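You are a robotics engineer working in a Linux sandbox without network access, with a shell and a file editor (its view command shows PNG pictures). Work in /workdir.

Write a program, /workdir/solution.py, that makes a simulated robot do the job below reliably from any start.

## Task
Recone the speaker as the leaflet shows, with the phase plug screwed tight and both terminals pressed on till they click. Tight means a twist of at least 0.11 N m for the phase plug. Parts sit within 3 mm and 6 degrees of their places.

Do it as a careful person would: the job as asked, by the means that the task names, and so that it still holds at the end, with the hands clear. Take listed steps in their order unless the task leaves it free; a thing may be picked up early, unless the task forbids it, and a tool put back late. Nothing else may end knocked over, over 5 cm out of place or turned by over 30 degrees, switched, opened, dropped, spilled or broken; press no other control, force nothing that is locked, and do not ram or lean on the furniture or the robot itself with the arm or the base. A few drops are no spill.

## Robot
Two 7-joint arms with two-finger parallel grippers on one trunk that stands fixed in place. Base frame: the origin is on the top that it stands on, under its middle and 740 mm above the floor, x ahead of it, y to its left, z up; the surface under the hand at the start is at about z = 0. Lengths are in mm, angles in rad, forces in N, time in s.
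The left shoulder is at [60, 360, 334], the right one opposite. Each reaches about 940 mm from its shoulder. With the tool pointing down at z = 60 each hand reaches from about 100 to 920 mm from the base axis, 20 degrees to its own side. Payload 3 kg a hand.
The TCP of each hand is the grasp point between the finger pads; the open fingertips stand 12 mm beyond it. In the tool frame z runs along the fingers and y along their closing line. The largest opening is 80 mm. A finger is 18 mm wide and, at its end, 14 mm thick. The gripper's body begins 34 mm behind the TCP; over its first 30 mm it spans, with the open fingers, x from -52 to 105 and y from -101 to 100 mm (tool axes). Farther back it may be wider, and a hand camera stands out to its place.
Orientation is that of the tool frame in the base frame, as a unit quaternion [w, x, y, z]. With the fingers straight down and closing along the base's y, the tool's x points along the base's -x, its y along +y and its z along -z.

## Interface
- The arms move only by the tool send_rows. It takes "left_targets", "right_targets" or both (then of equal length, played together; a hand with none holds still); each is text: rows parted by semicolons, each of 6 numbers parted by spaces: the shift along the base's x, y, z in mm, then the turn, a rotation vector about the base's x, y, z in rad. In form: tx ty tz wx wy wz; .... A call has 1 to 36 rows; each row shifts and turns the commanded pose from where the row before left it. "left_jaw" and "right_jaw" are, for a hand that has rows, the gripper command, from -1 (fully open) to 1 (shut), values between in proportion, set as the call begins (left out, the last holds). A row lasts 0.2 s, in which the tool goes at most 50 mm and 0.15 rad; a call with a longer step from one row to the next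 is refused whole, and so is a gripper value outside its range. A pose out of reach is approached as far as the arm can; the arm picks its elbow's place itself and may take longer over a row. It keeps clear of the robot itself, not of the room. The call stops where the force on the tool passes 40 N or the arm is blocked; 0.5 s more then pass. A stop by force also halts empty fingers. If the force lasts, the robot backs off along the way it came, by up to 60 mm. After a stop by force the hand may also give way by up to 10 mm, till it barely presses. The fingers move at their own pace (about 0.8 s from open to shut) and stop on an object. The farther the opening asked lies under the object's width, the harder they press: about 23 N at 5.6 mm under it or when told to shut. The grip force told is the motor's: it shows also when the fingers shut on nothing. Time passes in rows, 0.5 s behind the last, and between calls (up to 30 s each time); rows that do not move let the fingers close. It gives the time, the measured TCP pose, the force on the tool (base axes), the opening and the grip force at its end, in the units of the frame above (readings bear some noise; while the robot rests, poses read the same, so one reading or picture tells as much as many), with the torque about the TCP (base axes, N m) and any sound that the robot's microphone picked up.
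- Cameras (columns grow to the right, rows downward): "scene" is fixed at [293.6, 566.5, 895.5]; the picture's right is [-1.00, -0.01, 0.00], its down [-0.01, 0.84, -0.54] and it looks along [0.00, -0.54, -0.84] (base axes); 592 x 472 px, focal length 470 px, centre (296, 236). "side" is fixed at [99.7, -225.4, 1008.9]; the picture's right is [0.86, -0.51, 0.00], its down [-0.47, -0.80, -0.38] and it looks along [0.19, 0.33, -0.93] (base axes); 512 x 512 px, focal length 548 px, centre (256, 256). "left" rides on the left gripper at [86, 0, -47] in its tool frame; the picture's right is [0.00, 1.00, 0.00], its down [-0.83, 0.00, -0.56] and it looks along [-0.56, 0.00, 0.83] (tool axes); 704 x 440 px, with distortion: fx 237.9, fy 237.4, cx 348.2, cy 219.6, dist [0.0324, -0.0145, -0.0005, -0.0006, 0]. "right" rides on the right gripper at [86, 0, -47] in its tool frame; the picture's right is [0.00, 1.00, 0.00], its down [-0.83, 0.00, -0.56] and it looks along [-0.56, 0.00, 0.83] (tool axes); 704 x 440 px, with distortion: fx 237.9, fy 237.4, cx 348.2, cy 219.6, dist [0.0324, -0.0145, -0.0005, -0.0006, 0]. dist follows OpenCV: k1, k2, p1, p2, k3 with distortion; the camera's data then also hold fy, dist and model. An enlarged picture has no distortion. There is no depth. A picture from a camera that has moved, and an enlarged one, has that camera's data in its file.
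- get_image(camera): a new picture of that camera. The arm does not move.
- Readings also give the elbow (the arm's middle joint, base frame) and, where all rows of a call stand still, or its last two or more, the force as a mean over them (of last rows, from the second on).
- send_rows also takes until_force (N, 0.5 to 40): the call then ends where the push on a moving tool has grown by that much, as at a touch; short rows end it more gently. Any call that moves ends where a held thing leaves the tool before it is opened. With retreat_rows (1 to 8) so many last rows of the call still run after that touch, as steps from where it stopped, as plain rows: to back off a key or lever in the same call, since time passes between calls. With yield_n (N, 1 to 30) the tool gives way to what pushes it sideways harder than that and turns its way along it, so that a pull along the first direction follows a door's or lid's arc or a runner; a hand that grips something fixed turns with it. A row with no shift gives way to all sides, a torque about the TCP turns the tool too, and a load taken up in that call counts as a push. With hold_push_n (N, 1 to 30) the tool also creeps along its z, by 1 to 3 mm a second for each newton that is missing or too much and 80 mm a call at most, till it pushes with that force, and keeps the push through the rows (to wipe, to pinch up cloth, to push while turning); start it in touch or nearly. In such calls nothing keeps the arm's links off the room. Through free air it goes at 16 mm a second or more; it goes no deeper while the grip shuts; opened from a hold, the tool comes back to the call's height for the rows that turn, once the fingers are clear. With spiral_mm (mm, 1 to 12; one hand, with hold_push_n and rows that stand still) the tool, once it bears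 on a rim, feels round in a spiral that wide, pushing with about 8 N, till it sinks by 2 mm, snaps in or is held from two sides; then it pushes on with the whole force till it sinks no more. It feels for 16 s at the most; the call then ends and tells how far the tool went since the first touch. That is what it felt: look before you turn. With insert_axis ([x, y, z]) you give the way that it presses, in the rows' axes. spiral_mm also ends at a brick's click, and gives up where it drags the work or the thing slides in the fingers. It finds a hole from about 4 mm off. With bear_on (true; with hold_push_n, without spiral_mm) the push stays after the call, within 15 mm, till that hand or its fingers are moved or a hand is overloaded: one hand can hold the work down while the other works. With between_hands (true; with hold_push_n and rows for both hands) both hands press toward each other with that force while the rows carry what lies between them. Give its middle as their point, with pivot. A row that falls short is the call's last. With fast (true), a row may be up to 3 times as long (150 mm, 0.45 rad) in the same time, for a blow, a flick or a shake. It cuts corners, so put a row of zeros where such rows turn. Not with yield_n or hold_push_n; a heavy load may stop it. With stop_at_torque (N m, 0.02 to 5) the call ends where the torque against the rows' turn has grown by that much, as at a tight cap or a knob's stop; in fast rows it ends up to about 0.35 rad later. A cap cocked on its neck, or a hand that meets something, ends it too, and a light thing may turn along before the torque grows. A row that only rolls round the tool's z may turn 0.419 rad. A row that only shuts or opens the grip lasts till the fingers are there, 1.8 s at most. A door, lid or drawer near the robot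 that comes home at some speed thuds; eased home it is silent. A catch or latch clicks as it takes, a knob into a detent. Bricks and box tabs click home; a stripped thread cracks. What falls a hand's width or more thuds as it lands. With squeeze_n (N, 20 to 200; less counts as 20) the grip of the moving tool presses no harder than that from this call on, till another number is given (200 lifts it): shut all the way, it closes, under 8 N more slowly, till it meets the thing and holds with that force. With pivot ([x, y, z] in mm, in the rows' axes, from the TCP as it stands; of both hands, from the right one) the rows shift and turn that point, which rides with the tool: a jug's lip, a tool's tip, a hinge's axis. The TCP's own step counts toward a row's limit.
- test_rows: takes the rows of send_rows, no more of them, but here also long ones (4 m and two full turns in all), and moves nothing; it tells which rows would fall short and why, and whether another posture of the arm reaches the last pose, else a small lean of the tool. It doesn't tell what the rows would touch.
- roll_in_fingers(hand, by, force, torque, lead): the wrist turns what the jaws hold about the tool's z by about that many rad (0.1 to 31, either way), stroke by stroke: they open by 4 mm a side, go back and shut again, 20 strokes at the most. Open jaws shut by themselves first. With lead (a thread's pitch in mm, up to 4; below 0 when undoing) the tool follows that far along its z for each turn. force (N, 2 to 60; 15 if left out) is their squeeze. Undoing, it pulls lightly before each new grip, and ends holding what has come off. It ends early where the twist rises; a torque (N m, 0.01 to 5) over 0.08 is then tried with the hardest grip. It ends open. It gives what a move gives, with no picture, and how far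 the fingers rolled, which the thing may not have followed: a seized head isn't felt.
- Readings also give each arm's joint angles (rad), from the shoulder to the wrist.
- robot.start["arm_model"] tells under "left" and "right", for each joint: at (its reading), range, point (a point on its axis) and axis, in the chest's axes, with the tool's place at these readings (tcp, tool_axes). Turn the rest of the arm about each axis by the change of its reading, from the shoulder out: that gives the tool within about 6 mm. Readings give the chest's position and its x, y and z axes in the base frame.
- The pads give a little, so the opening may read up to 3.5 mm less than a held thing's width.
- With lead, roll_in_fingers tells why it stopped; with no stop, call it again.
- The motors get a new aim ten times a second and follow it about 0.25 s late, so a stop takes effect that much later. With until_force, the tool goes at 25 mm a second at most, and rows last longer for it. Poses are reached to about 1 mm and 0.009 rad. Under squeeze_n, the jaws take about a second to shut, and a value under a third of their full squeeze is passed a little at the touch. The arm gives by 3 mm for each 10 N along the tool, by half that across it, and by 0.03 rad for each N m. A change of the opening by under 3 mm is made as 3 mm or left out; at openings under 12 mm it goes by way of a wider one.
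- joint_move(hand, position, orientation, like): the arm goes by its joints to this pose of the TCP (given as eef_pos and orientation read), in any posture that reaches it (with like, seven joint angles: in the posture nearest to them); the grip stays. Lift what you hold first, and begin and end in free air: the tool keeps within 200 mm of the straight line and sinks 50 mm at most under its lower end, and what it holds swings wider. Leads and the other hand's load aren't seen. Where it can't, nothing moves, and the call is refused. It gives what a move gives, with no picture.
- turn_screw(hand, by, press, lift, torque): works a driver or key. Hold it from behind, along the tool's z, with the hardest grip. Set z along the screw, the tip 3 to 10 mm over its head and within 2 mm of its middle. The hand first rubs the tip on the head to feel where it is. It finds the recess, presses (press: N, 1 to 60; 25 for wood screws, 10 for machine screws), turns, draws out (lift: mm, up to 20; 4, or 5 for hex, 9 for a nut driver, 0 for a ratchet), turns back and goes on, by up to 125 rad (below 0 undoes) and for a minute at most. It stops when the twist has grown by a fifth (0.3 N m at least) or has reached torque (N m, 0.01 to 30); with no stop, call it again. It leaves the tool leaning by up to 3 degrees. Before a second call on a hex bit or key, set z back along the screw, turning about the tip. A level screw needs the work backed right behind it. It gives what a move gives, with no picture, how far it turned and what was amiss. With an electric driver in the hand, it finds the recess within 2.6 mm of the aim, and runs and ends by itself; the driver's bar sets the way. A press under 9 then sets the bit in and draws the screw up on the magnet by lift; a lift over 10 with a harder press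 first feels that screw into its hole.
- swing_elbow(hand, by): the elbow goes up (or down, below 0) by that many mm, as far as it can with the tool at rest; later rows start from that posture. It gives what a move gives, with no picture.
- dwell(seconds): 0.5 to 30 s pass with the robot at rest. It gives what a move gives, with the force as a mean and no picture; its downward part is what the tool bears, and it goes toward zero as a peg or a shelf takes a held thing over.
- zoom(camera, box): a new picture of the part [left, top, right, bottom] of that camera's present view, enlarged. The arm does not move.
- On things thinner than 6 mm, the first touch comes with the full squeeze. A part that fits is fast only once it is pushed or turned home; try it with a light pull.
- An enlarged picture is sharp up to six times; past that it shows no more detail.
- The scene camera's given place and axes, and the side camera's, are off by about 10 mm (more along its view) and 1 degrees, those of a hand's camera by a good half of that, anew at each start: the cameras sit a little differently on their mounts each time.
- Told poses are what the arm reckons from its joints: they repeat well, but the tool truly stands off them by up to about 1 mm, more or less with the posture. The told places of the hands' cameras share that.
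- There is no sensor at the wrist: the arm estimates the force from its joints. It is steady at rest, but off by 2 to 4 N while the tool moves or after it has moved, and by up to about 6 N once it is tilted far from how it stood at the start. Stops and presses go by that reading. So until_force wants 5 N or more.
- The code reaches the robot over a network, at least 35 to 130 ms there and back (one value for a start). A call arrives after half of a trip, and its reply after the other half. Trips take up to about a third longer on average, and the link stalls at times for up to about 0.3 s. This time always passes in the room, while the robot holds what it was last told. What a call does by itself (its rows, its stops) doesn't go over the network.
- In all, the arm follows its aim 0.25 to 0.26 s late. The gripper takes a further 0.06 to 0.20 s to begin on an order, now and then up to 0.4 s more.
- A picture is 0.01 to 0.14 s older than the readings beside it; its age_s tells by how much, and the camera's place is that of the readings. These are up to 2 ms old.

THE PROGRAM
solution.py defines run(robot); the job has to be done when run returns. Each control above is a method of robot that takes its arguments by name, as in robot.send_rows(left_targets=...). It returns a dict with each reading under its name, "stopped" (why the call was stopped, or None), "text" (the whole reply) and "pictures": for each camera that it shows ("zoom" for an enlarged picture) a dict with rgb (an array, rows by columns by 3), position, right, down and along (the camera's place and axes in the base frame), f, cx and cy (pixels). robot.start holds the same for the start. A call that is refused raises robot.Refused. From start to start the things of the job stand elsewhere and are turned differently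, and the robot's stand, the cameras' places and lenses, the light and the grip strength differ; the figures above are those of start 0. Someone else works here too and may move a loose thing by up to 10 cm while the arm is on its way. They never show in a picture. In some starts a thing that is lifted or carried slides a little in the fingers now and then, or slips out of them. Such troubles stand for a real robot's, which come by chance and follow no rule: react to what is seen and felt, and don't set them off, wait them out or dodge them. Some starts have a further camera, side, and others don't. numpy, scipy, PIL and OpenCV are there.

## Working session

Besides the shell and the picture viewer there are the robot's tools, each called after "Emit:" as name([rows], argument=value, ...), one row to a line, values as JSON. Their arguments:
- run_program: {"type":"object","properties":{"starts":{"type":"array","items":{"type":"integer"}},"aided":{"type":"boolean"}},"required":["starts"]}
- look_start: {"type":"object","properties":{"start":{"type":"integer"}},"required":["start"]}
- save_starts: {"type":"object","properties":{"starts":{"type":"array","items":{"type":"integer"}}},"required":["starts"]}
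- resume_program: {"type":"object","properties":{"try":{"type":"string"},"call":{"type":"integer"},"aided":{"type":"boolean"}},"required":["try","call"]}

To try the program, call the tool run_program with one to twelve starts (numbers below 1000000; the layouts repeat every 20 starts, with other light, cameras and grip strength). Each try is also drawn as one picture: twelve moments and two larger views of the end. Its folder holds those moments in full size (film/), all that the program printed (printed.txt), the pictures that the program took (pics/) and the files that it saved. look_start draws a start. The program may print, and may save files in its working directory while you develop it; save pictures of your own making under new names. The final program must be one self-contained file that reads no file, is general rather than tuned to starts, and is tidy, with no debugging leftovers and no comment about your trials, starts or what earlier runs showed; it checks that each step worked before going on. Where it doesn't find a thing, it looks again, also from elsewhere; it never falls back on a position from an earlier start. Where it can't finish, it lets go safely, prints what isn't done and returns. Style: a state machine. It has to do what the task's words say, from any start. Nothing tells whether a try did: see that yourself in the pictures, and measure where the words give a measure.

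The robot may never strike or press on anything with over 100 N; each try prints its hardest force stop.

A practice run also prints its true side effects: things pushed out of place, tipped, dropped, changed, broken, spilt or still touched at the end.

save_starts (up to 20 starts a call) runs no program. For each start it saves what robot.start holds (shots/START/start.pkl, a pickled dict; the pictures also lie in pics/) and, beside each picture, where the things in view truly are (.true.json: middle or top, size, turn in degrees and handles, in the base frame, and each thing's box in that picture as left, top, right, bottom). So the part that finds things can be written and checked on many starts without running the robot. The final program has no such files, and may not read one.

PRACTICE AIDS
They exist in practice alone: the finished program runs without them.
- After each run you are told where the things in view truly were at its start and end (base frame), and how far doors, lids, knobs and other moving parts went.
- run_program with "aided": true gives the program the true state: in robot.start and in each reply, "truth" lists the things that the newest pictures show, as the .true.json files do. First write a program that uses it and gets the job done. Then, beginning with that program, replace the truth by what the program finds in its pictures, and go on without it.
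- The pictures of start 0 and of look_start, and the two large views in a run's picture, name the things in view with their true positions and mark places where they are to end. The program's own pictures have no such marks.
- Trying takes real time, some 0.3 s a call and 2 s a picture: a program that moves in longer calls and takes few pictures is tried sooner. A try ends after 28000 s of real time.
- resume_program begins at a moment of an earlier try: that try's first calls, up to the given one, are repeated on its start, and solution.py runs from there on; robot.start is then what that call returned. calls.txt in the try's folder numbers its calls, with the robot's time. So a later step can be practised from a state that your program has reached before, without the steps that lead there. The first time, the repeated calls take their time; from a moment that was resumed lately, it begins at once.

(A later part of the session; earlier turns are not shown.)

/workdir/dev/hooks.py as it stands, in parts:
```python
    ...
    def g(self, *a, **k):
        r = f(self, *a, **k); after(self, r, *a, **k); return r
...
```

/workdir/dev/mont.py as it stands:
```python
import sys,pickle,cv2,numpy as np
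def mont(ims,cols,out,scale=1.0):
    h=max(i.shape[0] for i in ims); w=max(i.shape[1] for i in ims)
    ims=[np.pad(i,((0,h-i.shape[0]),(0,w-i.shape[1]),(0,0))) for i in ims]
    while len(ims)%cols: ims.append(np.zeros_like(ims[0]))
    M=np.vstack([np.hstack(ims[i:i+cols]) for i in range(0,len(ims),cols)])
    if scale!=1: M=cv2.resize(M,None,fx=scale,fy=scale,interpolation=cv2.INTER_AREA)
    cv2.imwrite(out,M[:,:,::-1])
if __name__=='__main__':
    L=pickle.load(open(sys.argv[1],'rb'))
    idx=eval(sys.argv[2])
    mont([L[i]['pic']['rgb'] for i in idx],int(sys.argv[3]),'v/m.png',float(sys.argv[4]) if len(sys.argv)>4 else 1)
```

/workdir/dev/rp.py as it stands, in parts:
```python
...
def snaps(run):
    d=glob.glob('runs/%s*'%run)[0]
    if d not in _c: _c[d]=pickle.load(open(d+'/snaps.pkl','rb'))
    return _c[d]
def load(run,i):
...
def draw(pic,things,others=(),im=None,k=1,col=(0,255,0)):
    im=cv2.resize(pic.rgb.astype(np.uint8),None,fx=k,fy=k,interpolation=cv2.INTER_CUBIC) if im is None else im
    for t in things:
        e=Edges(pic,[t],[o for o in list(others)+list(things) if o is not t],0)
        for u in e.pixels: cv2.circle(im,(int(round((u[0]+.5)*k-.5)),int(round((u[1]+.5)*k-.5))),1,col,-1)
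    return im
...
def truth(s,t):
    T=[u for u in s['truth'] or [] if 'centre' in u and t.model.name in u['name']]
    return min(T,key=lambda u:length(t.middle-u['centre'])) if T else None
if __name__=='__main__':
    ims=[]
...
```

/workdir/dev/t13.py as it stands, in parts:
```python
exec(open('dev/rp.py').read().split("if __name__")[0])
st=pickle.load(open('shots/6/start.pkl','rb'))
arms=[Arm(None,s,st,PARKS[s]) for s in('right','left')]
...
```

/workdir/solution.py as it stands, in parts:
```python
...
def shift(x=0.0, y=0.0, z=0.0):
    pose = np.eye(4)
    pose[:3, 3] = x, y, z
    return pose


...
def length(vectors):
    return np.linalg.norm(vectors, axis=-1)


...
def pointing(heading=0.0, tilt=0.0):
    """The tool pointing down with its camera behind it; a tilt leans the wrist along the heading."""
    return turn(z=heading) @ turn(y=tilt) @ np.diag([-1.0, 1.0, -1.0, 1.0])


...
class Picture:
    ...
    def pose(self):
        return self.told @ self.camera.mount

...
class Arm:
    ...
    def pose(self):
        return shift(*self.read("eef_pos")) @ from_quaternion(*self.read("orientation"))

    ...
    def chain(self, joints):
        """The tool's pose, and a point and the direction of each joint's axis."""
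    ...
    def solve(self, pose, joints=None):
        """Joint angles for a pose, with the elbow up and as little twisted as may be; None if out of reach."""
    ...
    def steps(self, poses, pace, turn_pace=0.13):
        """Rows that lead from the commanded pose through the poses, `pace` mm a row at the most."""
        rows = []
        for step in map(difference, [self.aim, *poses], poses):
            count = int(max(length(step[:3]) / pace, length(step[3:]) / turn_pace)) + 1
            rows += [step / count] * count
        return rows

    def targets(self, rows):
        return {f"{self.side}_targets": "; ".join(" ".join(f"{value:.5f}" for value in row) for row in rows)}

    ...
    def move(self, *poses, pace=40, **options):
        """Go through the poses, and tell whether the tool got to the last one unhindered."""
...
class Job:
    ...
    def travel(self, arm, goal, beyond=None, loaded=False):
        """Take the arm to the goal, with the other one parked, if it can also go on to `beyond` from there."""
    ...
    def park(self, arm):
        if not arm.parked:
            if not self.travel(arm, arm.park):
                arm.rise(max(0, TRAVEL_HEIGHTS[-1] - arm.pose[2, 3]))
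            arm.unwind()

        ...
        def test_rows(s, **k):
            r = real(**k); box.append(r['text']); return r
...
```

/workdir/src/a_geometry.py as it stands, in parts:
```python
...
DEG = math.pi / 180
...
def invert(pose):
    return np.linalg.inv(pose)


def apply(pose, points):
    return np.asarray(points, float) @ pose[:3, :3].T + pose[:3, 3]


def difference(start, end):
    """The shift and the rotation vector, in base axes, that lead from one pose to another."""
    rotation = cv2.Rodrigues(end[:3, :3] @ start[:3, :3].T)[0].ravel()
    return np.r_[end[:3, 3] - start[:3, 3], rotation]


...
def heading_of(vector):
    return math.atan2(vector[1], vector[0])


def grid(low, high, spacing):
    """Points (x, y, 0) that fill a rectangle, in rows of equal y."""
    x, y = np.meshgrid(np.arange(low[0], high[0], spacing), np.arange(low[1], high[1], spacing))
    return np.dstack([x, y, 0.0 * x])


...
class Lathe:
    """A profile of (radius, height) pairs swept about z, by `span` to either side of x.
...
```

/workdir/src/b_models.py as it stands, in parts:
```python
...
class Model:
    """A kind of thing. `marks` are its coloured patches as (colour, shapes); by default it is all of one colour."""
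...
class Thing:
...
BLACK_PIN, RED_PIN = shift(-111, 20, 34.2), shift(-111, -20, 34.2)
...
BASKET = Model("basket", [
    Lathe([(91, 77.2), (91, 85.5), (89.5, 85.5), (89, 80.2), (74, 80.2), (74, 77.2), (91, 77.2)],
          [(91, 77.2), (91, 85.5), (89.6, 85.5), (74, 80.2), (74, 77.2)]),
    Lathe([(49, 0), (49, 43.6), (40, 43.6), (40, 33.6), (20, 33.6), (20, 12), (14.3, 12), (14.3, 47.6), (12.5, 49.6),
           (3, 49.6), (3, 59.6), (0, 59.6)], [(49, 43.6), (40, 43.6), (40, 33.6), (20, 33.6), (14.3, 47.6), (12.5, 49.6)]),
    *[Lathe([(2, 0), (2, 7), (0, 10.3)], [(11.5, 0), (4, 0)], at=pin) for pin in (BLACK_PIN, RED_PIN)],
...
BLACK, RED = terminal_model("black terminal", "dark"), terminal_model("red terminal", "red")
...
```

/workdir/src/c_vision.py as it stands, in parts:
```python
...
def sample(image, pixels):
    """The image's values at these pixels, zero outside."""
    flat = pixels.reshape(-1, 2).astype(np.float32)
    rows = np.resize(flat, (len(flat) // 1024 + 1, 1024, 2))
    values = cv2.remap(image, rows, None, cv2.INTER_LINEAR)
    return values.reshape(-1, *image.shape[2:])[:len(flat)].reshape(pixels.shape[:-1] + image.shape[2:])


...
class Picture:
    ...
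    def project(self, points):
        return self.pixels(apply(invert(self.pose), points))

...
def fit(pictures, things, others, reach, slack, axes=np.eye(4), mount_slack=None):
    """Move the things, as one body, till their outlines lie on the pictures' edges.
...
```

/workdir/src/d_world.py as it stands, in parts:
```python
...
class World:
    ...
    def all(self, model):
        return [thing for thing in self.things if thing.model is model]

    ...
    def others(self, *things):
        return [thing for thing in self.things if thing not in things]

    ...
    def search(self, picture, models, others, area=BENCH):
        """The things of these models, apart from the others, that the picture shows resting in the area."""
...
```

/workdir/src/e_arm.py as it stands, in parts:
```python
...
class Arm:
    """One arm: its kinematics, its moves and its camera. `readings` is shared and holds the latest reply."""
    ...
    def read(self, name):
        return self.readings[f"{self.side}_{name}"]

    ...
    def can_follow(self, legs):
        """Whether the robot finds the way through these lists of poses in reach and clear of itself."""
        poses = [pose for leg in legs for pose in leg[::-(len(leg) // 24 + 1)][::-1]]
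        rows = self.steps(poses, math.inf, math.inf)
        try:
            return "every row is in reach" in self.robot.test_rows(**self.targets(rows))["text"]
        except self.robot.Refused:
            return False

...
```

View /workdir/runs/022_start6/film.png

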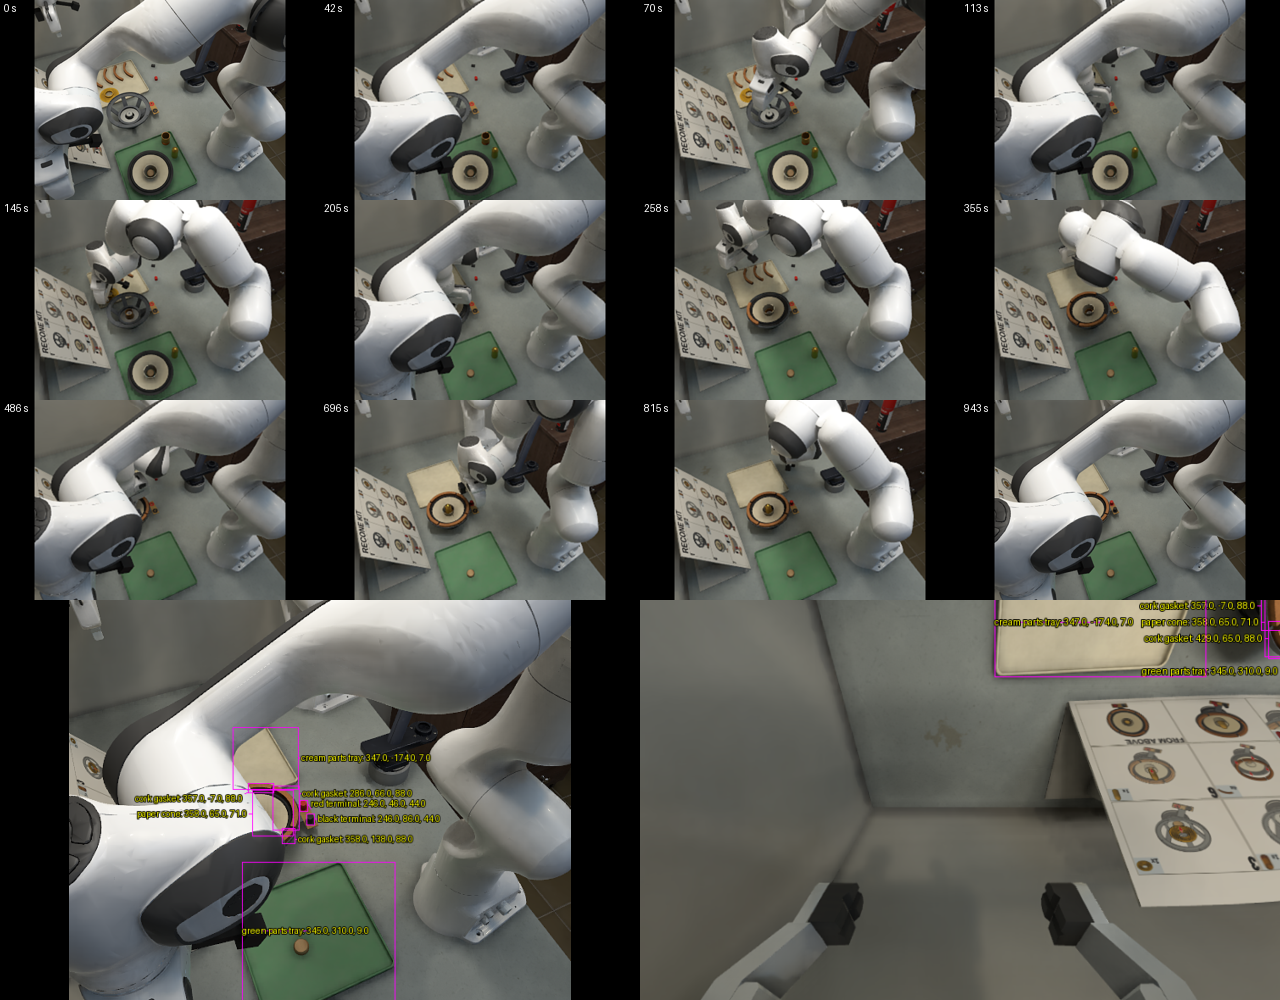

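```bash
cd /workdir && grep -n "NOTSIT\|sits False" runs/022_start15/dev.log | head -3; awk '/sits False/{print NR; exit}' runs/022_start15/dev.log > /tmp/n; n=$(cat /tmp/n); sed -n "$((n-24)),$((n+38))p" runs/022_start15/dev.log | cut -c1-170
```

```text
199:  sits False [5.6 0.1 0.9] gasket[312.6 -67.2  88.8] z[ -3  -5 100] q0.76 err[-0.2 -0.   0.3] tilt4
  pin True gasket[ 344.9 -283.2   11. ] z[  0   0 100] q0.78 err[-0.3 -0.5 -0. ] tilt0
APPROACH t=312 cpu=33 gasket 
PICK t=318 cpu=33 gasket S left w10 o27
    pic 57 l (344.9 -282.0 67.1 h-94 t-0)
  sees True gasket[ 344.8 -283.2   10.9] z[  0   0 100] q0.82 err[-0.4 -0.5 -0.1] tilt0
    pic 58 l (344.4 -283.3 28.8 h-94 t-0)
  sees True gasket[ 345.  -283.2   10.8] z[  0   0 100] q0.87 err[-0.2 -0.4 -0.2] tilt0
    pic 59 l (344.4 -283.0 75.7 h-94 t0)
  hold True op 10.7 [-0.6  0.7 12.2] lean 0.8 gasket[ 345.  -283.6   63.5] z[ -1   0 100] q0.74 err[-0.1 -1.  -0.7] tilt1
CARRY t=325 cpu=33 gasket 
ALIGN t=335 cpu=34 gasket 
    pic 60 l (309.3 -64.6 119.7 h179 t-0)
  hold True op 10.4 [ 3.4  0.2 12.3] lean 0.5 gasket[312.7 -64.7 107.4] z[  0  -1 100] q0.91 err[ 0.3 -0.5  0.5] tilt1
  speaker True [306.9  14.8   0.1] yaw -0.02 q0.53
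    pic 61 l (303.0 -66.9 114.4 h177 t-0)
  hold True op 10.4 [-1.4  0.3 12.4] lean 0.2 gasket[301.5 -67.  102. ] z[  0   0 100] q0.66 err[-3.8  0.2  0.1] tilt1
  speaker True [306.8  14.7  -0.1] yaw 0.08 q0.51
  aligned [-0.3 -0.3 -0.3  6.3 -7.4  3.3]
INSERT t=339 cpu=35 gasket 
    ! send_rows (309.0 -67.4 101.5 h-179 t-0) F [2.1, 0.3, 0.7] op 10.4 stopped in row 4 (left hand): touch ["stopped in row 4 (left hand): the force on the tool changed 
  left 1.2 F [2.1, 0.3, 0.7] off [ 0.7 -0.1] False
CHECK t=340 cpu=35 gasket 
    pic 62 l (308.5 -67.4 146.3 h-179 t0)
  speaker True [306.9  14.9  -0. ] yaw -0.01 q0.58
  sits False [5.6 0.1 0.9] gasket[312.6 -67.2  88.8] z[ -3  -5 100] q0.76 err[-0.2 -0.   0.3] tilt4
INSPECT t=344 cpu=35 gasket 
    pic 63 l (290.2 -259.6 120.5 h-80 t2)
    pic 64 l (290.2 -259.6 120.5 h-80 t2)
  pin True gasket[ 291.  -279.4   11. ] z[  0   0 100] q0.82 err[-0.1  0.3 -0. ] tilt0
APPROACH t=355 cpu=36 gasket 
PICK t=360 cpu=36 gasket S left w10 o27
    pic 65 l (292.9 -276.6 67.7 h-94 t-0)
  sees True gasket[ 291.2 -279.5   10.9] z[  0   0 100] q0.83 err[ 0.   0.2 -0.1] tilt0
    pic 66 l (291.1 -279.2 29.0 h-94 t-0)
  sees True gasket[ 290.9 -279.6   10.8] z[  0   0 100] q0.86 err[-0.2  0.1 -0.2] tilt0
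    pic 67 l (291.1 -279.6 76.1 h-94 t0)
  hold True op 10.4 [ 0.6  0.5 12.2] lean 0.0 gasket[ 291.6 -279.    63.9] z[  0   0 100] q0.85 err[-0.6 -0.4 -0.1] tilt0
CARRY t=368 cpu=36 gasket 
ALIGN t=376 cpu=37 gasket 
    pic 68 l (309.1 -64.5 120.8 h179 t-0)
  hold True op 10.4 [ 1.1  0.2 12.1] lean 0.3 gasket[310.2 -64.7 108.7] z[  0   0 100] q0.89 err[ 0.2 -0.5  0.7] tilt0
  speaker True [306.9  14.7  -0.1] yaw -0.01 q0.53
    pic 69 l (306.2 -66.6 114.9 h179 t0)
  hold True op 10.4 [ 0.9  0.2 12.1] lean 0.3 gasket[307.1 -66.8 102.8] z[  0   0 100] q0.85 err[ 0.1  0.4 -0.2] tilt1
  speaker True [306.8  15.    0.1] yaw 0.02 q0.52
    ! send_rows (306.1 -68.2 113.2 h179 t-0) F [2.9, -0.5, 3.3] op 10.4 stopped in row 2 (left hand): touch ["stopped in row 2 (left hand): the force on the tool changed 
    ! send_rows (305.6 -67.2 113.0 h179 t-0) F [2.8, 0.2, 2.1] op 10.7 stopped in row 2 (left hand): touch ["stopped in row 2 (left hand): the force on the tool changed b
  aligned [ 0.4  0.2 -6.8 -0.2 -3.2  1.3]
INSERT t=381 cpu=38 gasket 
    ! send_rows (305.6 -67.4 113.0 h179 t-0) F [2.7, -0.1, 2.3] op 10.7 stopped in row 3 (left hand): touch ["stopped in row 3 (left hand): the force on the tool changed 
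    ! send_rows (305.6 -67.6 113.0 h179 t-0) F [2.5, -0.2, 2.6] op 10.7 stopped in row 3 (left hand): touch ["stopped in row 3 (left hand): the force on the tool changed 
    ! send_rows (305.8 -67.9 113.2 h179 t-0) F [1.9, 0.0, 2.5] op 10.7 stopped in row 3 (left hand): touch ["stopped in row 3 (left hand): the force on the tool changed b
    ! send_rows (306.0 -68.2 113.1 h179 t-0) F [2.8, 0.3, 1.9] op 10.7 stopped in row 4 (left hand): touch ["stopped in row 4 (left hand): the force on the tool changed b
  left 20.1 F [2.2, -0.5, 1.0] off [ 0.  -0.7] False
ALIGN t=390 cpu=38 gasket 
    pic 70 l (306.0 -67.7 120.3 h179 t-0)
  hold True op 10.7 [ 1.   0.6 12. ] lean 0.9 gasket[306.9 -68.5 108.3] z[  1  -2 100] q0.60 err[-0.3 -0.3  0.5] tilt3
  speaker True [307.3  15.1   0.1] yaw -0.22 q0.55
    pic 71 l (306.5 -66.3 114.8 h178 t0)
  hold True op 10.7 [ 3.5  0.2 12.3] lean 2.7 gasket[310.  -66.9 102.5] z[ -4  -2 100] q0.71 err[1.9 0.3 0.7] tilt3
  speaker True [307.2  15.2   0.2] yaw -0.28 q0.54
    ! send_rows (304.7 -66.5 113.4 h177 t-2) F [2.0, 0.0, 1.8] op 10.7 stopped in row 2 (left hand): touch ["stopped in row 2 (left hand): the force on the tool changed b
    ! send_rows (304.8 -66.4 113.2 h178 t-1) F [1.7, 0.8, 2.0] op 10.7 stopped in row 2 (left hand): touch ["stopped in row 2 (left hand): the force on the tool changed b
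```

```bash
cd /workdir && cat > dev/t17.py <<'E'
exec(open('dev/rp.py').read().split("if __name__")[0])
ims=[]
S=snaps('022_start15')
for i in (59,60,61):
    pic,w,part,s=load('022_start15',i)
    T=truth(s,part); print(i,T['centre'],T['yaw'],T.get('tilt'), s['tool'][:3,3])
    tool=s['tool']; others=w.others(part)
    part.pose=tool@invert(s['hold'])
    for name,start,reach,sl in [('firm',S[59]['hold'],3,[2,.5,.2,.02,.003,.03]),('slid',s['hold'],8,[5,.5,5,.02,.2,.03]),('slid3',s['hold'],3,[2,.5,.2,.02,.003,.03])]:
        t=Thing(part.model,tool@invert(start)); fit([pic],[t],others,reach,sl,tool)
        print('  ',name,apply(invert(tool),t.middle),difference(tool@invert(S[59]['hold']),t.pose)[3:]/DEG,t.quality)
    ims.append(draw(pic,[t],others))
mont(ims,2,'v/m.png',0.9)
E
python3 dev/t17.py
```

```text
59 [335.0, -282.0, 64.0] -94.0 1 [ 344.4 -283.    75.7]
   firm [-0.61  0.66 12.21] [-0.03 -0.62  0.84] 0.7448674900405312
   slid [-0.33  0.67 11.73] [ 0.22 -0.47  0.44] 0.7617126014779221
   slid3 [-0.61  0.66 12.21] [-0.03 -0.62  0.84] 0.7448674900405312
60 [312.0, -54.0, 107.0] -178.0 1 [309.3 -64.6 119.7]
   firm [ 3.36  0.21 12.3 ] [-0.18 -0.1   2.7 ] 0.9061632235387416
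   slid [ 3.49  0.32 12.13] [-0.43 -0.38  2.63] 0.9063550083516346
   slid3 [ 3.39  0.26 12.22] [-0.4  -0.14  2.72] 0.9108345521919825
61 [306.0, -57.0, 102.0] 180.0 1 [303.  -66.9 114.4]
   firm [-1.45  0.26 12.36] [-0.37 -0.06 -0.57] 0.6606541967821871
   slid [8.89 1.9  5.15] [-0.42 -4.49 -4.87] 0.35616525610260785
   slid3 [ 3.37  0.2  12.35] [-0.23 -0.18  2.76] 0.883298917429859
```

View /workdir/v/m.png

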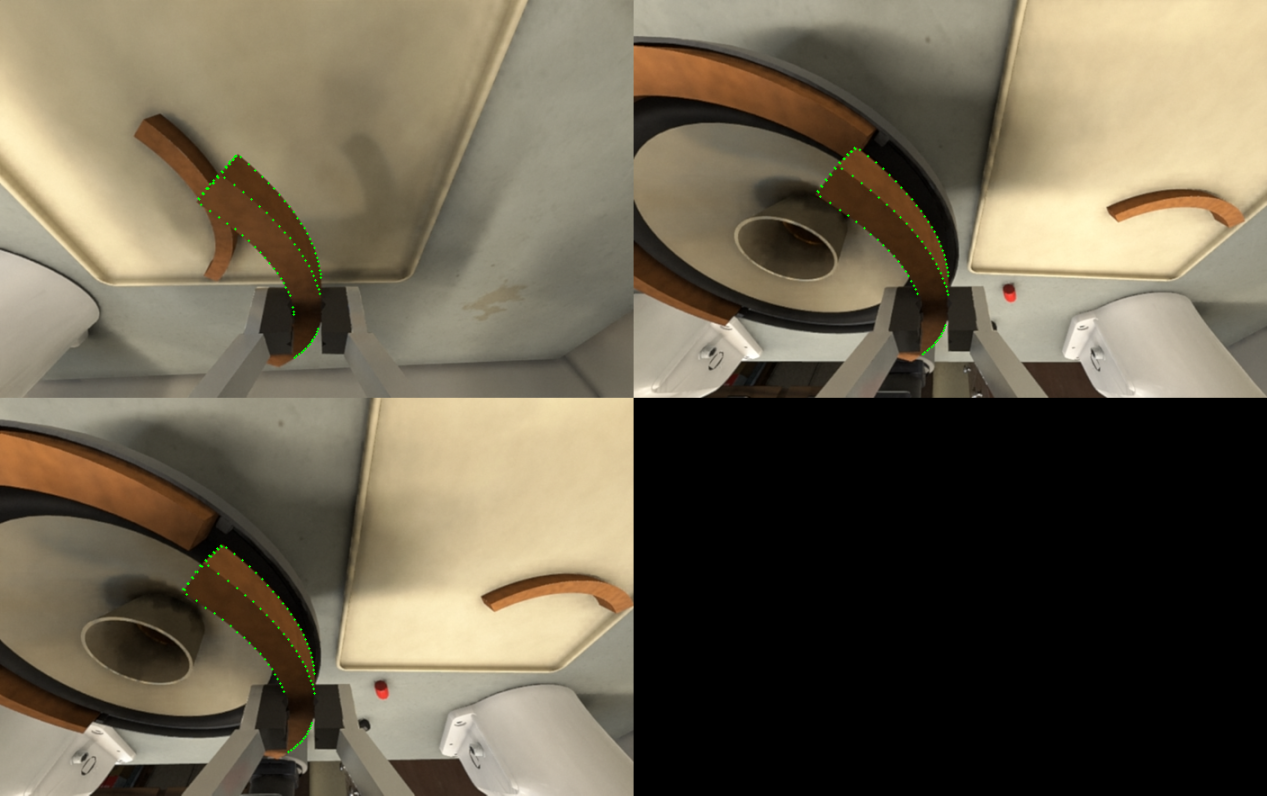

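```bash
cd /workdir && f=runs/022_start6/dev.log; grep -c "test fails" $f; grep "test fails" $f | sed 's/.*) [0-9]* //' | sed 's/[0-9]\+/N/g' | cut -c1-140 | sort | uniq -c | sort -rn | head -8; sed -n '/^INSPECT t=534/,/^INSPECT t=576/p' $f | cut -c1-260 | head -24;  sed -n '/^APPROACH t=3[89]/,/^PICK/p' $f | cut -c1-260 | head -4
```

```text
543
     79 left hand would fall short: row N (row N: the arm would meet the other arm; short by N.N mm and N.N rad; another posture of the arm reaches 
     41 left hand would fall short: row N, N (row N: the arm would meet the other arm; short by N.N mm and N.N rad; another posture of the arm reach
     37 left hand would fall short: row N, N, N, N, N, N, N, N, N, N, N, N, N, N, N, N, N, N, N (row N: the arm would meet the other arm; short by N
     29 left hand would fall short: row N, N, N, N, N, N, N, N, N, N, N, N, N, N, N, N (row N: the arm would meet the other arm; short by N.N mm and
     28 left hand would fall short: row N, N, N, N, N, N, N (row N: the arm would meet the other arm; short by N.N mm and N.N rad; another posture o
     25 left hand would fall short: row N, N, N, N (row N: the arm would meet the other arm; short by N.N mm and N.N rad; another posture of the arm
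     24 left hand would fall short: row N, N, N, N, N (row N: the arm would meet the other arm; short by N.N mm and N.N rad; another posture of the 
     24 left hand would fall short: row N, N, N (row N: the arm would meet the other arm; short by N.N mm and N.N rad; another posture of the arm re
INSPECT t=534 cpu=43 black terminal 
    pic 79 l (108.2 -167.0 134.3 h-60 t-5)
    pic 80 l (108.2 -167.0 134.3 h-60 t-5)
  pin True black t[ 134.  -209.2    7.5] z[-83  56   0] q0.80 err[ 0.   0.8 -0.5] tilt90
APPROACH t=551 cpu=44 black terminal 
PICK t=560 cpu=44 black terminal X left w20 o35
    pic 81 l (134.5 -207.3 58.7 h-124 t-0)
  sees True black t[ 134.3 -209.6    7.4] z[-83  55   0] q0.74 err[ 0.3  0.4 -0.6] tilt90
    pic 82 l (134.6 -209.3 19.5 h-124 t-0)
  sees True black t[ 133.9 -210.3    7.5] z[-84  55   0] q0.72 err[-0.1 -0.3 -0.6] tilt90
    ! send_rows (133.7 -210.4 55.3 h-123 t-0) F [-0.6, -0.6, -0.1] op 19.6 None ['left hand out of reach, approached as far as the arm can: row 3 (row 3: the arm would meet the other arm; short by 11.0 mm and 0.0 rad)']
    pic 83 l (133.7 -210.4 55.3 h-123 t-0)
  hold True op 19.6 [2.6 0.3 3.8] lean 89.9 black t[ 135.4 -208.4   51.5] z[-84  55   0] q0.80 err[1.4 1.6 1.5] tilt90
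SET_DOWN t=567 cpu=44 black terminal 
    test fails l (132.2 -212.3 90.0 h-123 t0) (132.2 -212.3 11.3 h-123 t0) 21 left hand would fall short: row 1, 22 (row 1: the arm would meet the other arm; short by 23.0 mm and 0.0 rad; another posture of the arm reaches the last pose)
    test fails l (132.2 -212.3 130.0 h-123 t0) (132.2 -212.3 11.3 h-123 t0) 20 left hand would fall short: row 1, 2, 3, 4, 5, 6, 7, 8, 9, 10, 11, 12, 13, 14, 15, 16, 17, 18, 19, 20, 21, 22 (row 1: the arm would meet the other arm; short by 63.0 mm a
    test fails l (132.2 -212.3 130.0 h-123 t0) (132.2 -212.3 11.3 h-123 t0) 20 left hand would fall short: row 1, 2, 3, 4, 5, 6, 7, 8, 9, 10, 11, 12, 13, 14, 15, 16, 17, 18, 19, 20, 21, 22 (row 1: the arm would meet the other arm; short by 63.0 mm a
    test fails l (132.2 -212.3 170.0 h-123 t0) (132.2 -212.3 11.3 h-123 t0) 18 left hand would fall short: row 1, 2, 3, 4, 5, 6, 7, 8, 9, 10, 11, 12, 13, 14, 15, 16, 17, 18, 19, 20 (row 1: the arm would meet the other arm; short by 103.0 mm and 0.0 
    test fails l (132.2 -212.3 170.0 h-123 t0) (132.2 -212.3 11.3 h-123 t0) 18 left hand would fall short: row 1, 2, 3, 4, 5, 6, 7, 8, 9, 10, 11, 12, 13, 14, 15, 16, 17, 18, 19, 20 (row 1: the arm would meet the other arm; short by 103.0 mm and 0.0 
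    test fails l (132.2 -212.3 210.0 h-123 t0) (132.2 -212.3 11.3 h-123 t0) 17 left hand would fall short: row 1, 2, 3, 4, 5, 6, 7, 8, 9, 10, 11, 12, 13, 14, 15, 16, 17, 18, 19 (row 1: the arm would meet the other arm; short by 143.0 mm and 0.0 rad;
    test fails l (132.2 -212.3 210.0 h-123 t0) (132.2 -212.3 11.3 h-123 t0) 17 left hand would fall short: row 1, 2, 3, 4, 5, 6, 7, 8, 9, 10, 11, 12, 13, 14, 15, 16, 17, 18, 19 (row 1: the arm would meet the other arm; short by 143.0 mm and 0.0 rad;
    test fails l (132.2 -212.3 260.0 h-123 t0) (132.2 -212.3 11.3 h-123 t0) 16 left hand would fall short: row 1, 2, 3, 4, 5, 6, 7, 8, 9, 10, 11, 12, 13, 14, 15, 16, 17, 18 (row 1: the arm would meet the other arm; short by 193.0 mm and 0.0 rad; ano
    test fails l (132.2 -212.3 260.0 h-123 t0) (132.2 -212.3 11.3 h-123 t0) 16 left hand would fall short: row 1, 2, 3, 4, 5, 6, 7, 8, 9, 10, 11, 12, 13, 14, 15, 16, 17, 18 (row 1: the arm would meet the other arm; short by 193.0 mm and 0.0 rad; ano
    no travel l (132.2 -212.3 41.3 h-123 t0)
APPROACH t=388 cpu=40 phase plug 
    test fails r (253.8 298.1 130.0 h75 t-0) (253.8 298.1 54.9 h75 t-0) 12 right hand would fall short: row 14, 15 (row 14: the arm would meet the robot's body; short by 13.0 mm and 0.0 rad; no clear posture reaches the last pose from here; it d
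    test fails r (253.8 298.1 170.0 h75 t-0) (253.8 298.1 54.9 h75 t-0) 12 right hand would fall short: row 14, 15 (row 14: the arm would meet the robot's body; short by 12.0 mm and 0.0 rad; no clear posture reaches the last pose from here; it d
    test fails r (253.8 298.1 170.0 h75 t-0) (253.8 298.1 54.9 h75 t-0) 12 right hand would fall short: row 14, 15 (row 14: the arm would meet the robot's body; short by 12.0 mm and 0.0 rad; no clear posture reaches the last pose from here; it d
```

```bash
cd /workdir && cat src/*.py > solution.py && cat >> solution.py <<'E'
import pickle
def run(robot):
    job=Job(robot); rng=np.random.default_rng(0); out=[]
    for arm in job.arms:
        arm.move(shift(min(arm.pose[0, 3], arm.park[0, 3]), arm.pose[1, 3], arm.park[2, 3]) @ pointing()); job.park(arm)
    for arm,other in (job.arms, job.arms[::-1]):
        s=1 if arm.side=='right' else -1
        job.travel(arm,shift(330,s*50,200)@pointing(s*50*DEG))
        n=0
        while n<450:
            p=shift(rng.uniform(20,300),s*rng.uniform(-60,400),rng.choice([15,60,100,140,200]))@pointing(rng.uniform(-math.pi,math.pi),rng.choice([0,0,0,20,-20,35,-30,48])*DEG)
            if length(p[:2,3]-(60,s*360))<110 or length(p[:2,3])<80: continue
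            j=arm.solve(p)
            if j is None: continue
            path=[arm.chain(q)[0] for q in np.linspace(arm.joints,j,10)[1:-1]]+[p]
            t=robot.test_rows(**arm.targets(arm.steps(path,math.inf,math.inf)))['text']
            out.append((arm.side,p,j,other.joints,t)); n+=1
        job.park(arm)
    pickle.dump(out,open('self.pkl','wb'))
E
```

```text
(no output)
```

Emit:
run_program(starts=[6], aided=true)

```text
start 6: the program ran to its end; ended at 71 s after 918 calls; force stops 0; side effects: none; picture: runs/023_start6/film.png
truly, at the start (base frame, mm): voice coil middle [260.0, 228.0, 30.0], turned -90.0 degrees; yellow spider middle [405.0, -110.0, 11.0], turned -88.0 degrees; paper cone middle [367.0, 328.0, 20.0], turned -90.0 degrees; cork gasket middle [437.0, -225.0, 11.0], turned -88.0 degrees; cork gasket middle [383.0, -227.0, 11.0], turned -88.0 degrees; cork gasket middle [329.0, -229.0, 11.0], turned -88.0 degrees; cork gasket middle [275.0, -231.0, 11.0], turned -88.0 degrees; phase plug middle [253.0, 298.0, 36.0], turned -90.0 degrees; red terminal middle [157.0, -116.0, 8.0], turned -16.0 degrees; black terminal middle [134.0, -210.0, 8.0], turned -123.0 degrees; recone leaflet middle [602.0, 43.0, 133.0], turned -88.0 degrees; green parts tray middle [345.0, 310.0, 9.0], turned -90.0 degrees; cream parts tray middle [347.0, -174.0, 7.0], turned -88.0 degrees; red grille cloth middle [436.0, 557.0, 21.0], its own corners [[453.0, 646.0, 1.0], [517.0, 549.0, 1.0], [337.0, 503.0, 1.0], [368.0, 551.0, 37.0]], 23% lying open; speaker basket middle [340.0, 65.0, 43.0], turned -90.0 degrees
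truly, at the end (base frame, mm): voice coil middle [260.0, 228.0, 30.0], turned -90.0 degrees; yellow spider middle [405.0, -110.0, 11.0], turned -88.0 degrees; paper cone middle [367.0, 328.0, 20.0], turned -90.0 degrees; cork gasket middle [437.0, -225.0, 11.0], turned -88.0 degrees; cork gasket middle [383.0, -227.0, 11.0], turned -88.0 degrees; cork gasket middle [329.0, -229.0, 11.0], turned -88.0 degrees; cork gasket middle [275.0, -231.0, 11.0], turned -88.0 degrees; phase plug middle [253.0, 298.0, 36.0], turned -90.0 degrees; red terminal middle [157.0, -116.0, 8.0], turned -16.0 degrees; black terminal middle [134.0, -210.0, 8.0], turned -123.0 degrees; red grille cloth middle [436.0, 557.0, 21.0], its own corners [[453.0, 646.0, 1.0], [517.0, 549.0, 1.0], [337.0, 503.0, 1.0], [368.0, 551.0, 37.0]], 23% lying open; green parts tray middle [345.0, 310.0, 9.0], turned -90.0 degrees; cream parts tray middle [347.0, -174.0, 7.0], turned -88.0 degrees
```

```bash
cd /workdir && cat > dev/t18.py <<'E'
exec(open('dev/rp.py').read().split("if __name__")[0])
import re
D=pickle.load(open('runs/023_start6/self.pkl','rb'))
st=pickle.load(open('shots/6/start.pkl','rb'))
arms={x:Arm(None,x,st,None) for x in('right','left')}
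def label(t):
    if 'every row is in reach' in t: return 'ok'
    rows=re.search(r'row ([\d, ]+)\(',t).group(1).replace(' ','').split(',')
    why=re.search(r'\(row \d+: ([^;]*);',t).group(1)
    if '9' not in rows: return 'ok-mid'
    return why+('|other' if 'another posture' in t else '|none')
if __name__=='__main__':
    print(Counter((d[0],label(d[4])) for d in D))
    for k in ('other arm','body'):
        print([d[4] for d in D if k in d[4] and 'no clear' in d[4]][0][:420])
    for a in arms.values():
        o=[d[3] for d in D if d[0]!=a.side][0]; print(a.side,o,a.chain(o)[1].round(),a.chain(o)[2].round(2))
E
python3 dev/t18.py
```

```text
Counter({('right', 'ok'): 321, ('left', 'ok'): 312, ('left', "the arm would meet the robot's body|none"): 80, ('right', 'the arm would meet the other arm|none'): 69, ('left', 'the arm would meet the other arm|none'): 56, ('right', "the arm would meet the robot's body|none"): 52, ('right', 'the arm would meet the other arm|other'): 4, ('right', "the arm would meet the robot's body|other"): 4, ('left', "the arm would meet the robot's body|other"): 1, ('left', 'the arm would meet the other arm|other'): 1})
right hand would fall short: row 8, 9 (row 8: the arm would meet the other arm; short by 33.0 mm and 0.192 rad; no clear posture reaches the last pose from here)
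right hand would fall short: row 9 (row 9: the arm would meet the robot's body; short by 26.0 mm and 0.07 rad; no clear posture reaches the last pose from here; it does with the tool turned by [0.035, 0.244, 0.087] rad about the base axes)
right [ 0.04 -0.23 -0.03  2.29 -0.01  1.07  0.01] [[  60. -360.  334.]
 [  60. -360.  334.]
 [ -11. -363.  642.]
 [  69. -362.  660.]
 [ 446. -356.  551.]
 [ 446. -356.  551.]
 [ 535. -355.  444.]] [[ 0.    0.    1.  ]
 [-0.04  1.    0.  ]
 [-0.22 -0.01  0.97]
 [-0.01  1.    0.01]
 [ 0.88  0.01 -0.47]
 [-0.02  1.   -0.  ]
 [ 0.   -0.   -1.  ]]
left [-0.11 -0.19 -0.04  2.25 -0.01  1.08 -0.15] [[ 60. 360. 334.]
 [ 60. 360. 334.]
 [ -1. 353. 644.]
 [ 79. 365. 660.]
 [453. 421. 552.]
 [453. 421. 552.]
 [540. 434. 445.]] [[ 0.    0.   -1.  ]
 [-0.11  0.99  0.  ]
 [ 0.19  0.02 -0.98]
 [-0.15  0.99 -0.01]
 [-0.87 -0.13  0.47]
 [-0.15  0.99  0.  ]
 [ 0.   -0.    1.  ]]
```

```bash
cd /workdir && cat > dev/t19.py <<'E'
exec(open('dev/t18.py').read().split("if __name__==")[0])
from scipy.optimize import minimize
y=np.array([label(d[4])!='ok' for d in D]); side=np.array([1 if d[0]=='right' else -1 for d in D])
K=[arms[d[0]].chain(d[2]) for d in D]
T=np.array([k[0] for k in K]); W=np.array([k[1][5] for k in K]); A=np.array([k[2][5] for k in K]); EL=np.array([k[1][3] for k in K])
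def seg(P,a,b):
    a=np.broadcast_to(a,(len(P),3))[:,None]; b=np.broadcast_to(b,(len(P),3))[:,None]
    t=np.clip(((P-a)*(b-a)).sum(-1)/((b-a)**2).sum(-1),0,1); return length(P-a-t[...,None]*(b-a))
names='handy handz rhand rcam r7 wside rw rfore mastx rmast rbase shL rsh rup rfing'.split()
x0=np.array([70,-70,38,25,48,65,58,58,-25,55,80,75,70,70,25.])
def gap(x):
    hy,hz,rh,rc,r7,ws,rw,rf,mx,rm,rb,L,rs,ru,rfi=x
    loc=np.array([(0,hy,hz),(0,-hy,hz),(85,0,-60),(0,0,-120),(0,0,-210),(0,45,-10),(0,-45,-10)])
    P=np.concatenate([np.einsum('nij,kj->nki',T[:,:3,:3],loc)+T[:,None,:3,3],np.stack([W+ws*A,W,W+.25*(EL-W)+ws*A,W+.5*(EL-W),W+.75*(EL-W),EL],1)],1)
    r=np.array([rh,rh,rc,r7,r7,rfi,rfi,rw,rw,rf,rf,rf,rf])
    S=np.c_[60+0*side,360*side,334+0*side]; e=np.array([0,1,0])
    return np.stack([(seg(P,(mx,0,0),(mx,0,700))-r).min(1)-rm,(seg(P,S*(1,1,0),S)-r).min(1)-rb,(seg(P,S-L*e,S+L*e)-r).min(1)-rs,(seg(P,S,S+(-65,0,310))-r).min(1)-ru],1)
def loss(x): return np.logaddexp(0,np.where(y,1,-1)*gap(x).min(1)/4).sum()+((x-x0)**2).sum()/300
r=minimize(loss,x0,method='Powell'); g=gap(r.x).min(1)
print(dict(zip(names,r.x.round()))); print('missed',np.sort(g[y&(g>0)]).round(),'\nover',np.sort(g[~y&(g<0)]).round(), np.bincount(gap(r.x).argmin(1)[y]))
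E
python3 dev/t19.py
```

```text
{'handy': np.float64(71.0), 'handz': np.float64(-52.0), 'rhand': np.float64(44.0), 'rcam': np.float64(26.0), 'r7': np.float64(42.0), 'wside': np.float64(4.0), 'rw': np.float64(50.0), 'rfore': np.float64(39.0), 'mastx': np.float64(-30.0), 'rmast': np.float64(27.0), 'rbase': np.float64(84.0), 'shL': np.float64(75.0), 'rsh': np.float64(85.0), 'rup': np.float64(70.0), 'rfing': np.float64(39.0)}
missed [ 1.  1.  1.  1.  1.  2.  2.  2.  2.  2.  2.  2.  4.  4.  5.  5.  7.  7.  7.  8.  8.  8.  9. 10. 10. 11. 13. 17. 25.] 
over [-39. -23. -22. -21. -17. -17. -16. -14. -13. -12.  -9.  -9.  -9.  -8.  -8.  -5.  -5.  -5.  -4.  -4.  -4.  -4.  -2.  -2.  -1.  -1.  -1.  -1.] [ 51 140  76]
```

```bash
cd /workdir && f=runs/022_start6/dev.log; grep -v "test fails\|no travel" $f | sed -n '/^PICK t=66/,/^PRESS/p;/^CHECK t=690/,/^INSPECT/p' | cut -c1-140;  grep -v "test fails\|no travel" $f | sed -n '/^PICK t=8[89]/,/^PRESS/p' | cut -c1-140 | tail -36
```

```text
PICK t=663 cpu=52 red terminal S left w15 o30
    pic 99 l (329.6 -141.2 68.5 h-60 t0)
  sees True red ter[ 327.8 -146.1   15. ] z[  0   0 100] q0.69 err[-0.2  0.9  0. ] tilt0
    pic 100 l (326.4 -144.2 30.3 h-60 t0)
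  sees True red ter[ 327.1 -145.6   15. ] z[  0   0 100] q0.65 err[-0.9  1.4  0. ] tilt0
    pic 101 l (325.1 -143.0 77.4 h-60 t-0)
  hold True op 14.6 [-4.5  0.4  9.6] lean 0.4 red ter[ 327.7 -146.8   67.8] z[  1   0 100] q0.81 err[ 0.7 -0.8 -0.2] tilt0
CARRY t=670 cpu=52 red terminal 
ALIGN t=678 cpu=53 red terminal 
    pic 102 l (248.3 46.3 79.5 h-0 t0)
  hold True op 14.6 [-4.5  0.5  9.5] lean 0.3 red ter[252.8  46.8  70. ] z[  0  -1 100] q0.64 err[-0.2  0.8 -0. ] tilt0
  speaker True [357.2  66.1  -0.2] yaw -0.07 q0.21
    pic 103 l (241.5 45.5 73.6 h0 t-0)
  hold True op 14.6 [-4.8  0.3  9.5] lean 0.2 red ter[246.3  45.8  64.1] z[  0   0 100] q0.66 err[0.4 0.8 0.1] tilt0
  speaker True [357.6  65.6  -0.1] yaw -0.20 q0.20
  aligned [-0.7 -0.1  0.2 -0.5  4.8  2.7]
INSERT t=682 cpu=54 red terminal 
    ! send_rows (242.0 45.2 54.5 h-0 t-0) F [-2.0, -0.6, 0.0] op 14.6 stopped in row 7 (left hand): touch ["stopped in row 7 (left hand): th
  left -0.1 F [-2.0, -0.6, 0.0] off [ 0.3 -0.5] False
PRESS t=684 cpu=54 red terminal 
CHECK t=690 cpu=54 red terminal 
    pic 104 l (242.1 45.7 97.4 h-0 t-0)
  speaker True [357.5  65.6  -0.1] yaw 0.20 q0.21
  sits False [-2.3 -0.1  2. ] red ter[244.2  45.1  46.1] z[  2   2 100] q0.73 err[-1.8  0.2  2.1] tilt0
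INSPECT t=694 cpu=54 black terminal 
PICK t=881 cpu=80 black terminal S left w15 o30
    pic 129 l (321.5 -146.7 69.4 h-60 t0)
  sees True black t[ 323.3 -149.9   15.1] z[  0   0 100] q0.67 err[0.3 0.1 0.1] tilt0
    pic 130 l (321.9 -147.1 30.1 h-60 t-0)
  sees True black t[ 323.4 -149.8   15.1] z[  0   0 100] q0.67 err[0.4 0.2 0.1] tilt0
    pic 131 l (321.4 -147.0 77.8 h-60 t0)
  hold True op 14.6 [-4.1  0.2  9.6] lean 0.5 black t[ 323.6 -150.5   68.2] z[  1   0 100] q0.74 err[ 0.6 -0.5 -0.8] tilt0
CARRY t=888 cpu=81 black terminal 
ALIGN t=895 cpu=81 black terminal 
    pic 132 l (242.3 86.5 80.0 h-20 t-0)
  hold True op 14.6 [-3.9  0.1  9.6] lean 0.4 black t[246.   85.3  70.4] z[  0   0 100] q0.47 err[ 0.   0.3 -0.6] tilt0
  speaker True [357.   65.8  -0.3] yaw -0.81 q0.24
    pic 133 l (242.7 88.8 73.0 h-21 t0)
  hold True op 14.6 [-3.5  0.   9.6] lean 0.5 black t[245.9  87.6  63.4] z[  0  -1 100] q0.40 err[-0.1  0.7 -0.6] tilt0
  speaker True [357.2  65.9  -0.6] yaw -0.87 q0.22
  aligned [ 0.1 -0.1  0.7  2.1  3.9  3.8]
INSERT t=898 cpu=82 black terminal 
    ! send_rows (243.4 89.1 64.4 h-21 t-0) F [-4.2, -0.2, 6.2] op 14.6 stopped in row 2 (left hand): touch ["stopped in row 2 (left hand): t
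    ! send_rows (243.3 89.0 64.4 h-21 t-0) F [-1.1, -1.4, -0.8] op 14.6 stopped in row 2 (left hand): touch ["stopped in row 2 (left hand): 
    ! send_rows (243.3 89.0 64.4 h-21 t-0) F [-0.1, -1.2, -1.6] op 14.6 stopped in row 2 (left hand): touch ["stopped in row 2 (left hand): 
    ! send_rows (243.4 88.9 64.4 h-21 t-0) F [-0.9, -1.1, -2.3] op 14.6 stopped in row 2 (left hand): touch ["stopped in row 2 (left hand): 
  left 25.8 F [-0.1, -1.3, -1.8] off [0.  0.7] False
ALIGN t=907 cpu=82 black terminal 
    pic 134 l (243.3 89.6 80.1 h-21 t-0)
  hold True op 14.6 [-4.1  0.2  9.6] lean 0.3 black t[247.2  88.2  70.5] z[  0   0 100] q0.37 err[ 0.3  0.2 -0.5] tilt0
  speaker True [358.   65.2  -0.5] yaw -0.94 q0.25
    pic 135 l (244.2 87.7 73.3 h-21 t0)
  hold True op 14.6 [-4.5  0.4  9.6] lean 0.4 black t[248.5  86.4  63.7] z[  1   0 100] q0.41 err[ 1.5  0.4 -0.3] tilt0
  speaker True [357.9  66.   -0.6] yaw -0.55 q0.21
  aligned [-0.4  0.3 -0.3 -3.1  4.   3.2]
INSERT t=911 cpu=83 black terminal 
    ! send_rows (243.4 87.9 64.1 h-21 t-0) F [-1.4, -1.0, -0.4] op 14.6 stopped in row 3 (left hand): touch ["stopped in row 3 (left hand): 
    ! send_rows (243.4 87.6 63.8 h-21 t-0) F [-2.1, -1.2, -0.3] op 14.6 stopped in row 2 (left hand): touch ["stopped in row 2 (left hand): 
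    ! send_rows (243.1 86.8 54.7 h-21 t-0) F [-2.2, -1.3, 1.7] op 14.6 stopped in row 6 (left hand): touch ["stopped in row 6 (left hand): t
  left 0.5 F [-2.2, -1.3, 1.7] off [ 0.3 -1.5] False
PRESS t=916 cpu=83 black terminal 
```

```bash
cd /workdir && python3 dev/rp.py 022_start6 "[103,104,132,133]" 2 0.95 draw
```

```text
(no output)
```

View /workdir/v/m.png

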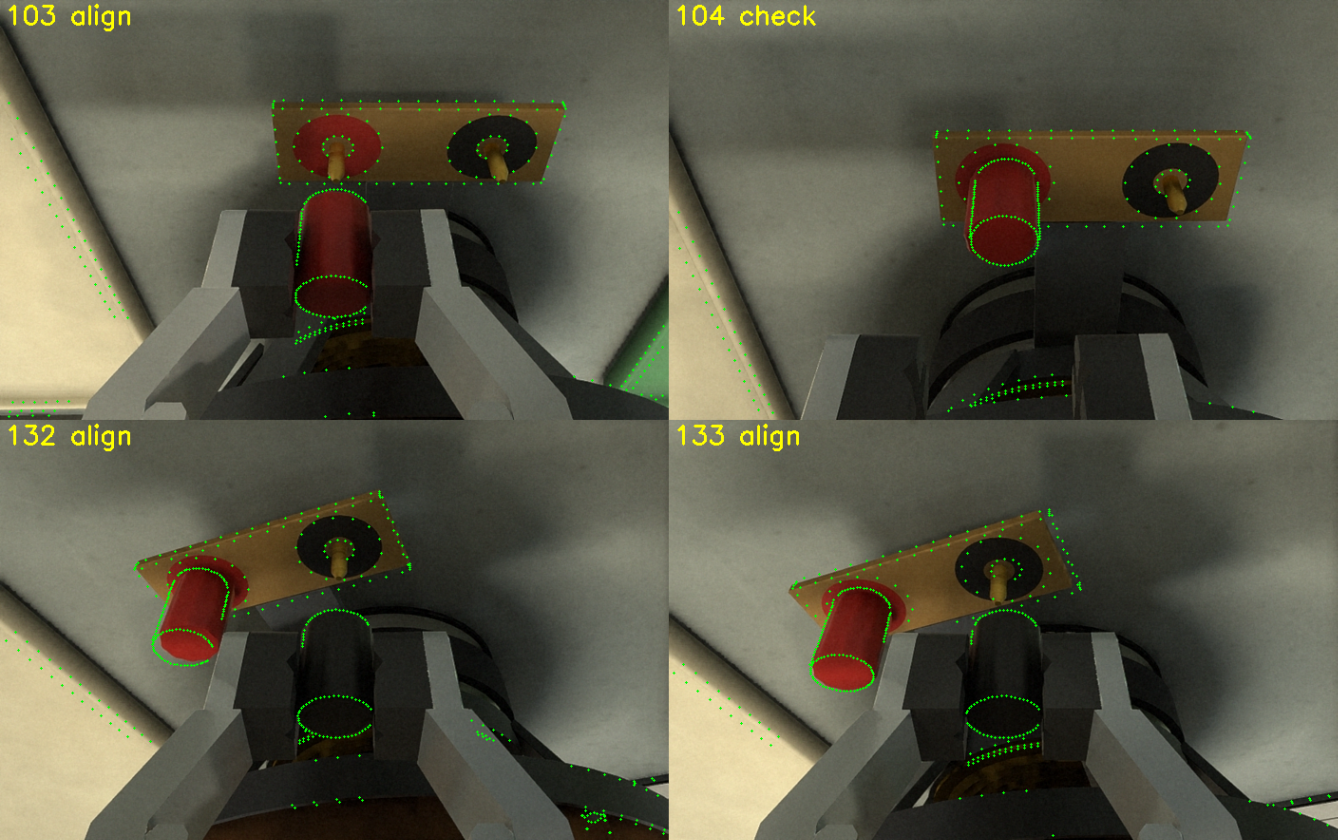

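```bash
cd /workdir && cat > dev/t20.py <<'E'
exec(open('dev/rp.py').read().split("if __name__")[0])
ims=[]
for i in (102,103,104,135):
    pic,w,part,s=load('022_start6',i)
    b=w.all(BASKET)[0]
    M=Model('discs',[Lathe([(2,0),(2,7)],[(11.5,0)],at=p) for p in (BLACK_PIN,RED_PIN)]); M.radius=10
    t=Thing(M,b.pose.copy()); oth=[x for x in w.things if x.model in (RED,BLACK)]
    q=fit([pic],[t],oth,3,[3,3,.3,0,0,.03]); print(i,q,apply(t.pose,(-111,0,34.2)),heading_of(t.pose[:3,0])/DEG)
    P=grid((-130,-42),(-90,42),.1)+(0,0,34.2)
    im=sample(pic.rgb,pic.project(apply(t.pose,P))).astype(np.uint8).copy()
    for x in (-124,-97): cv2.line(im,(int((x+130)*10),0),(int((x+130)*10),839),(0,255,0),1)
    for y in (-36,36): cv2.line(im,(0,int((y+42)*10)),(399,int((y+42)*10)),(0,255,0),1)
    for y in (-20,20):
        for r in (115,40): cv2.circle(im,(190,(y+42)*10),r,(0,255,0),1)
    ims.append(np.clip(im*1.6,0,255).astype(np.uint8))
mont(ims,4,'v/m.png',0.9)
E
python3 dev/t20.py
```

```text
102 0.9176383624198761 [246.08  66.27  34.09] -0.09801299275215784
103 0.8838309496431235 [246.46  65.98  34.15] -0.14430516493276138
104 0.9260108191539704 [246.24  65.21  34.2 ] 0.20242775474447677
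135 0.9250107374444668 [246.58  65.33  33.96] 0.07656700208249714
```

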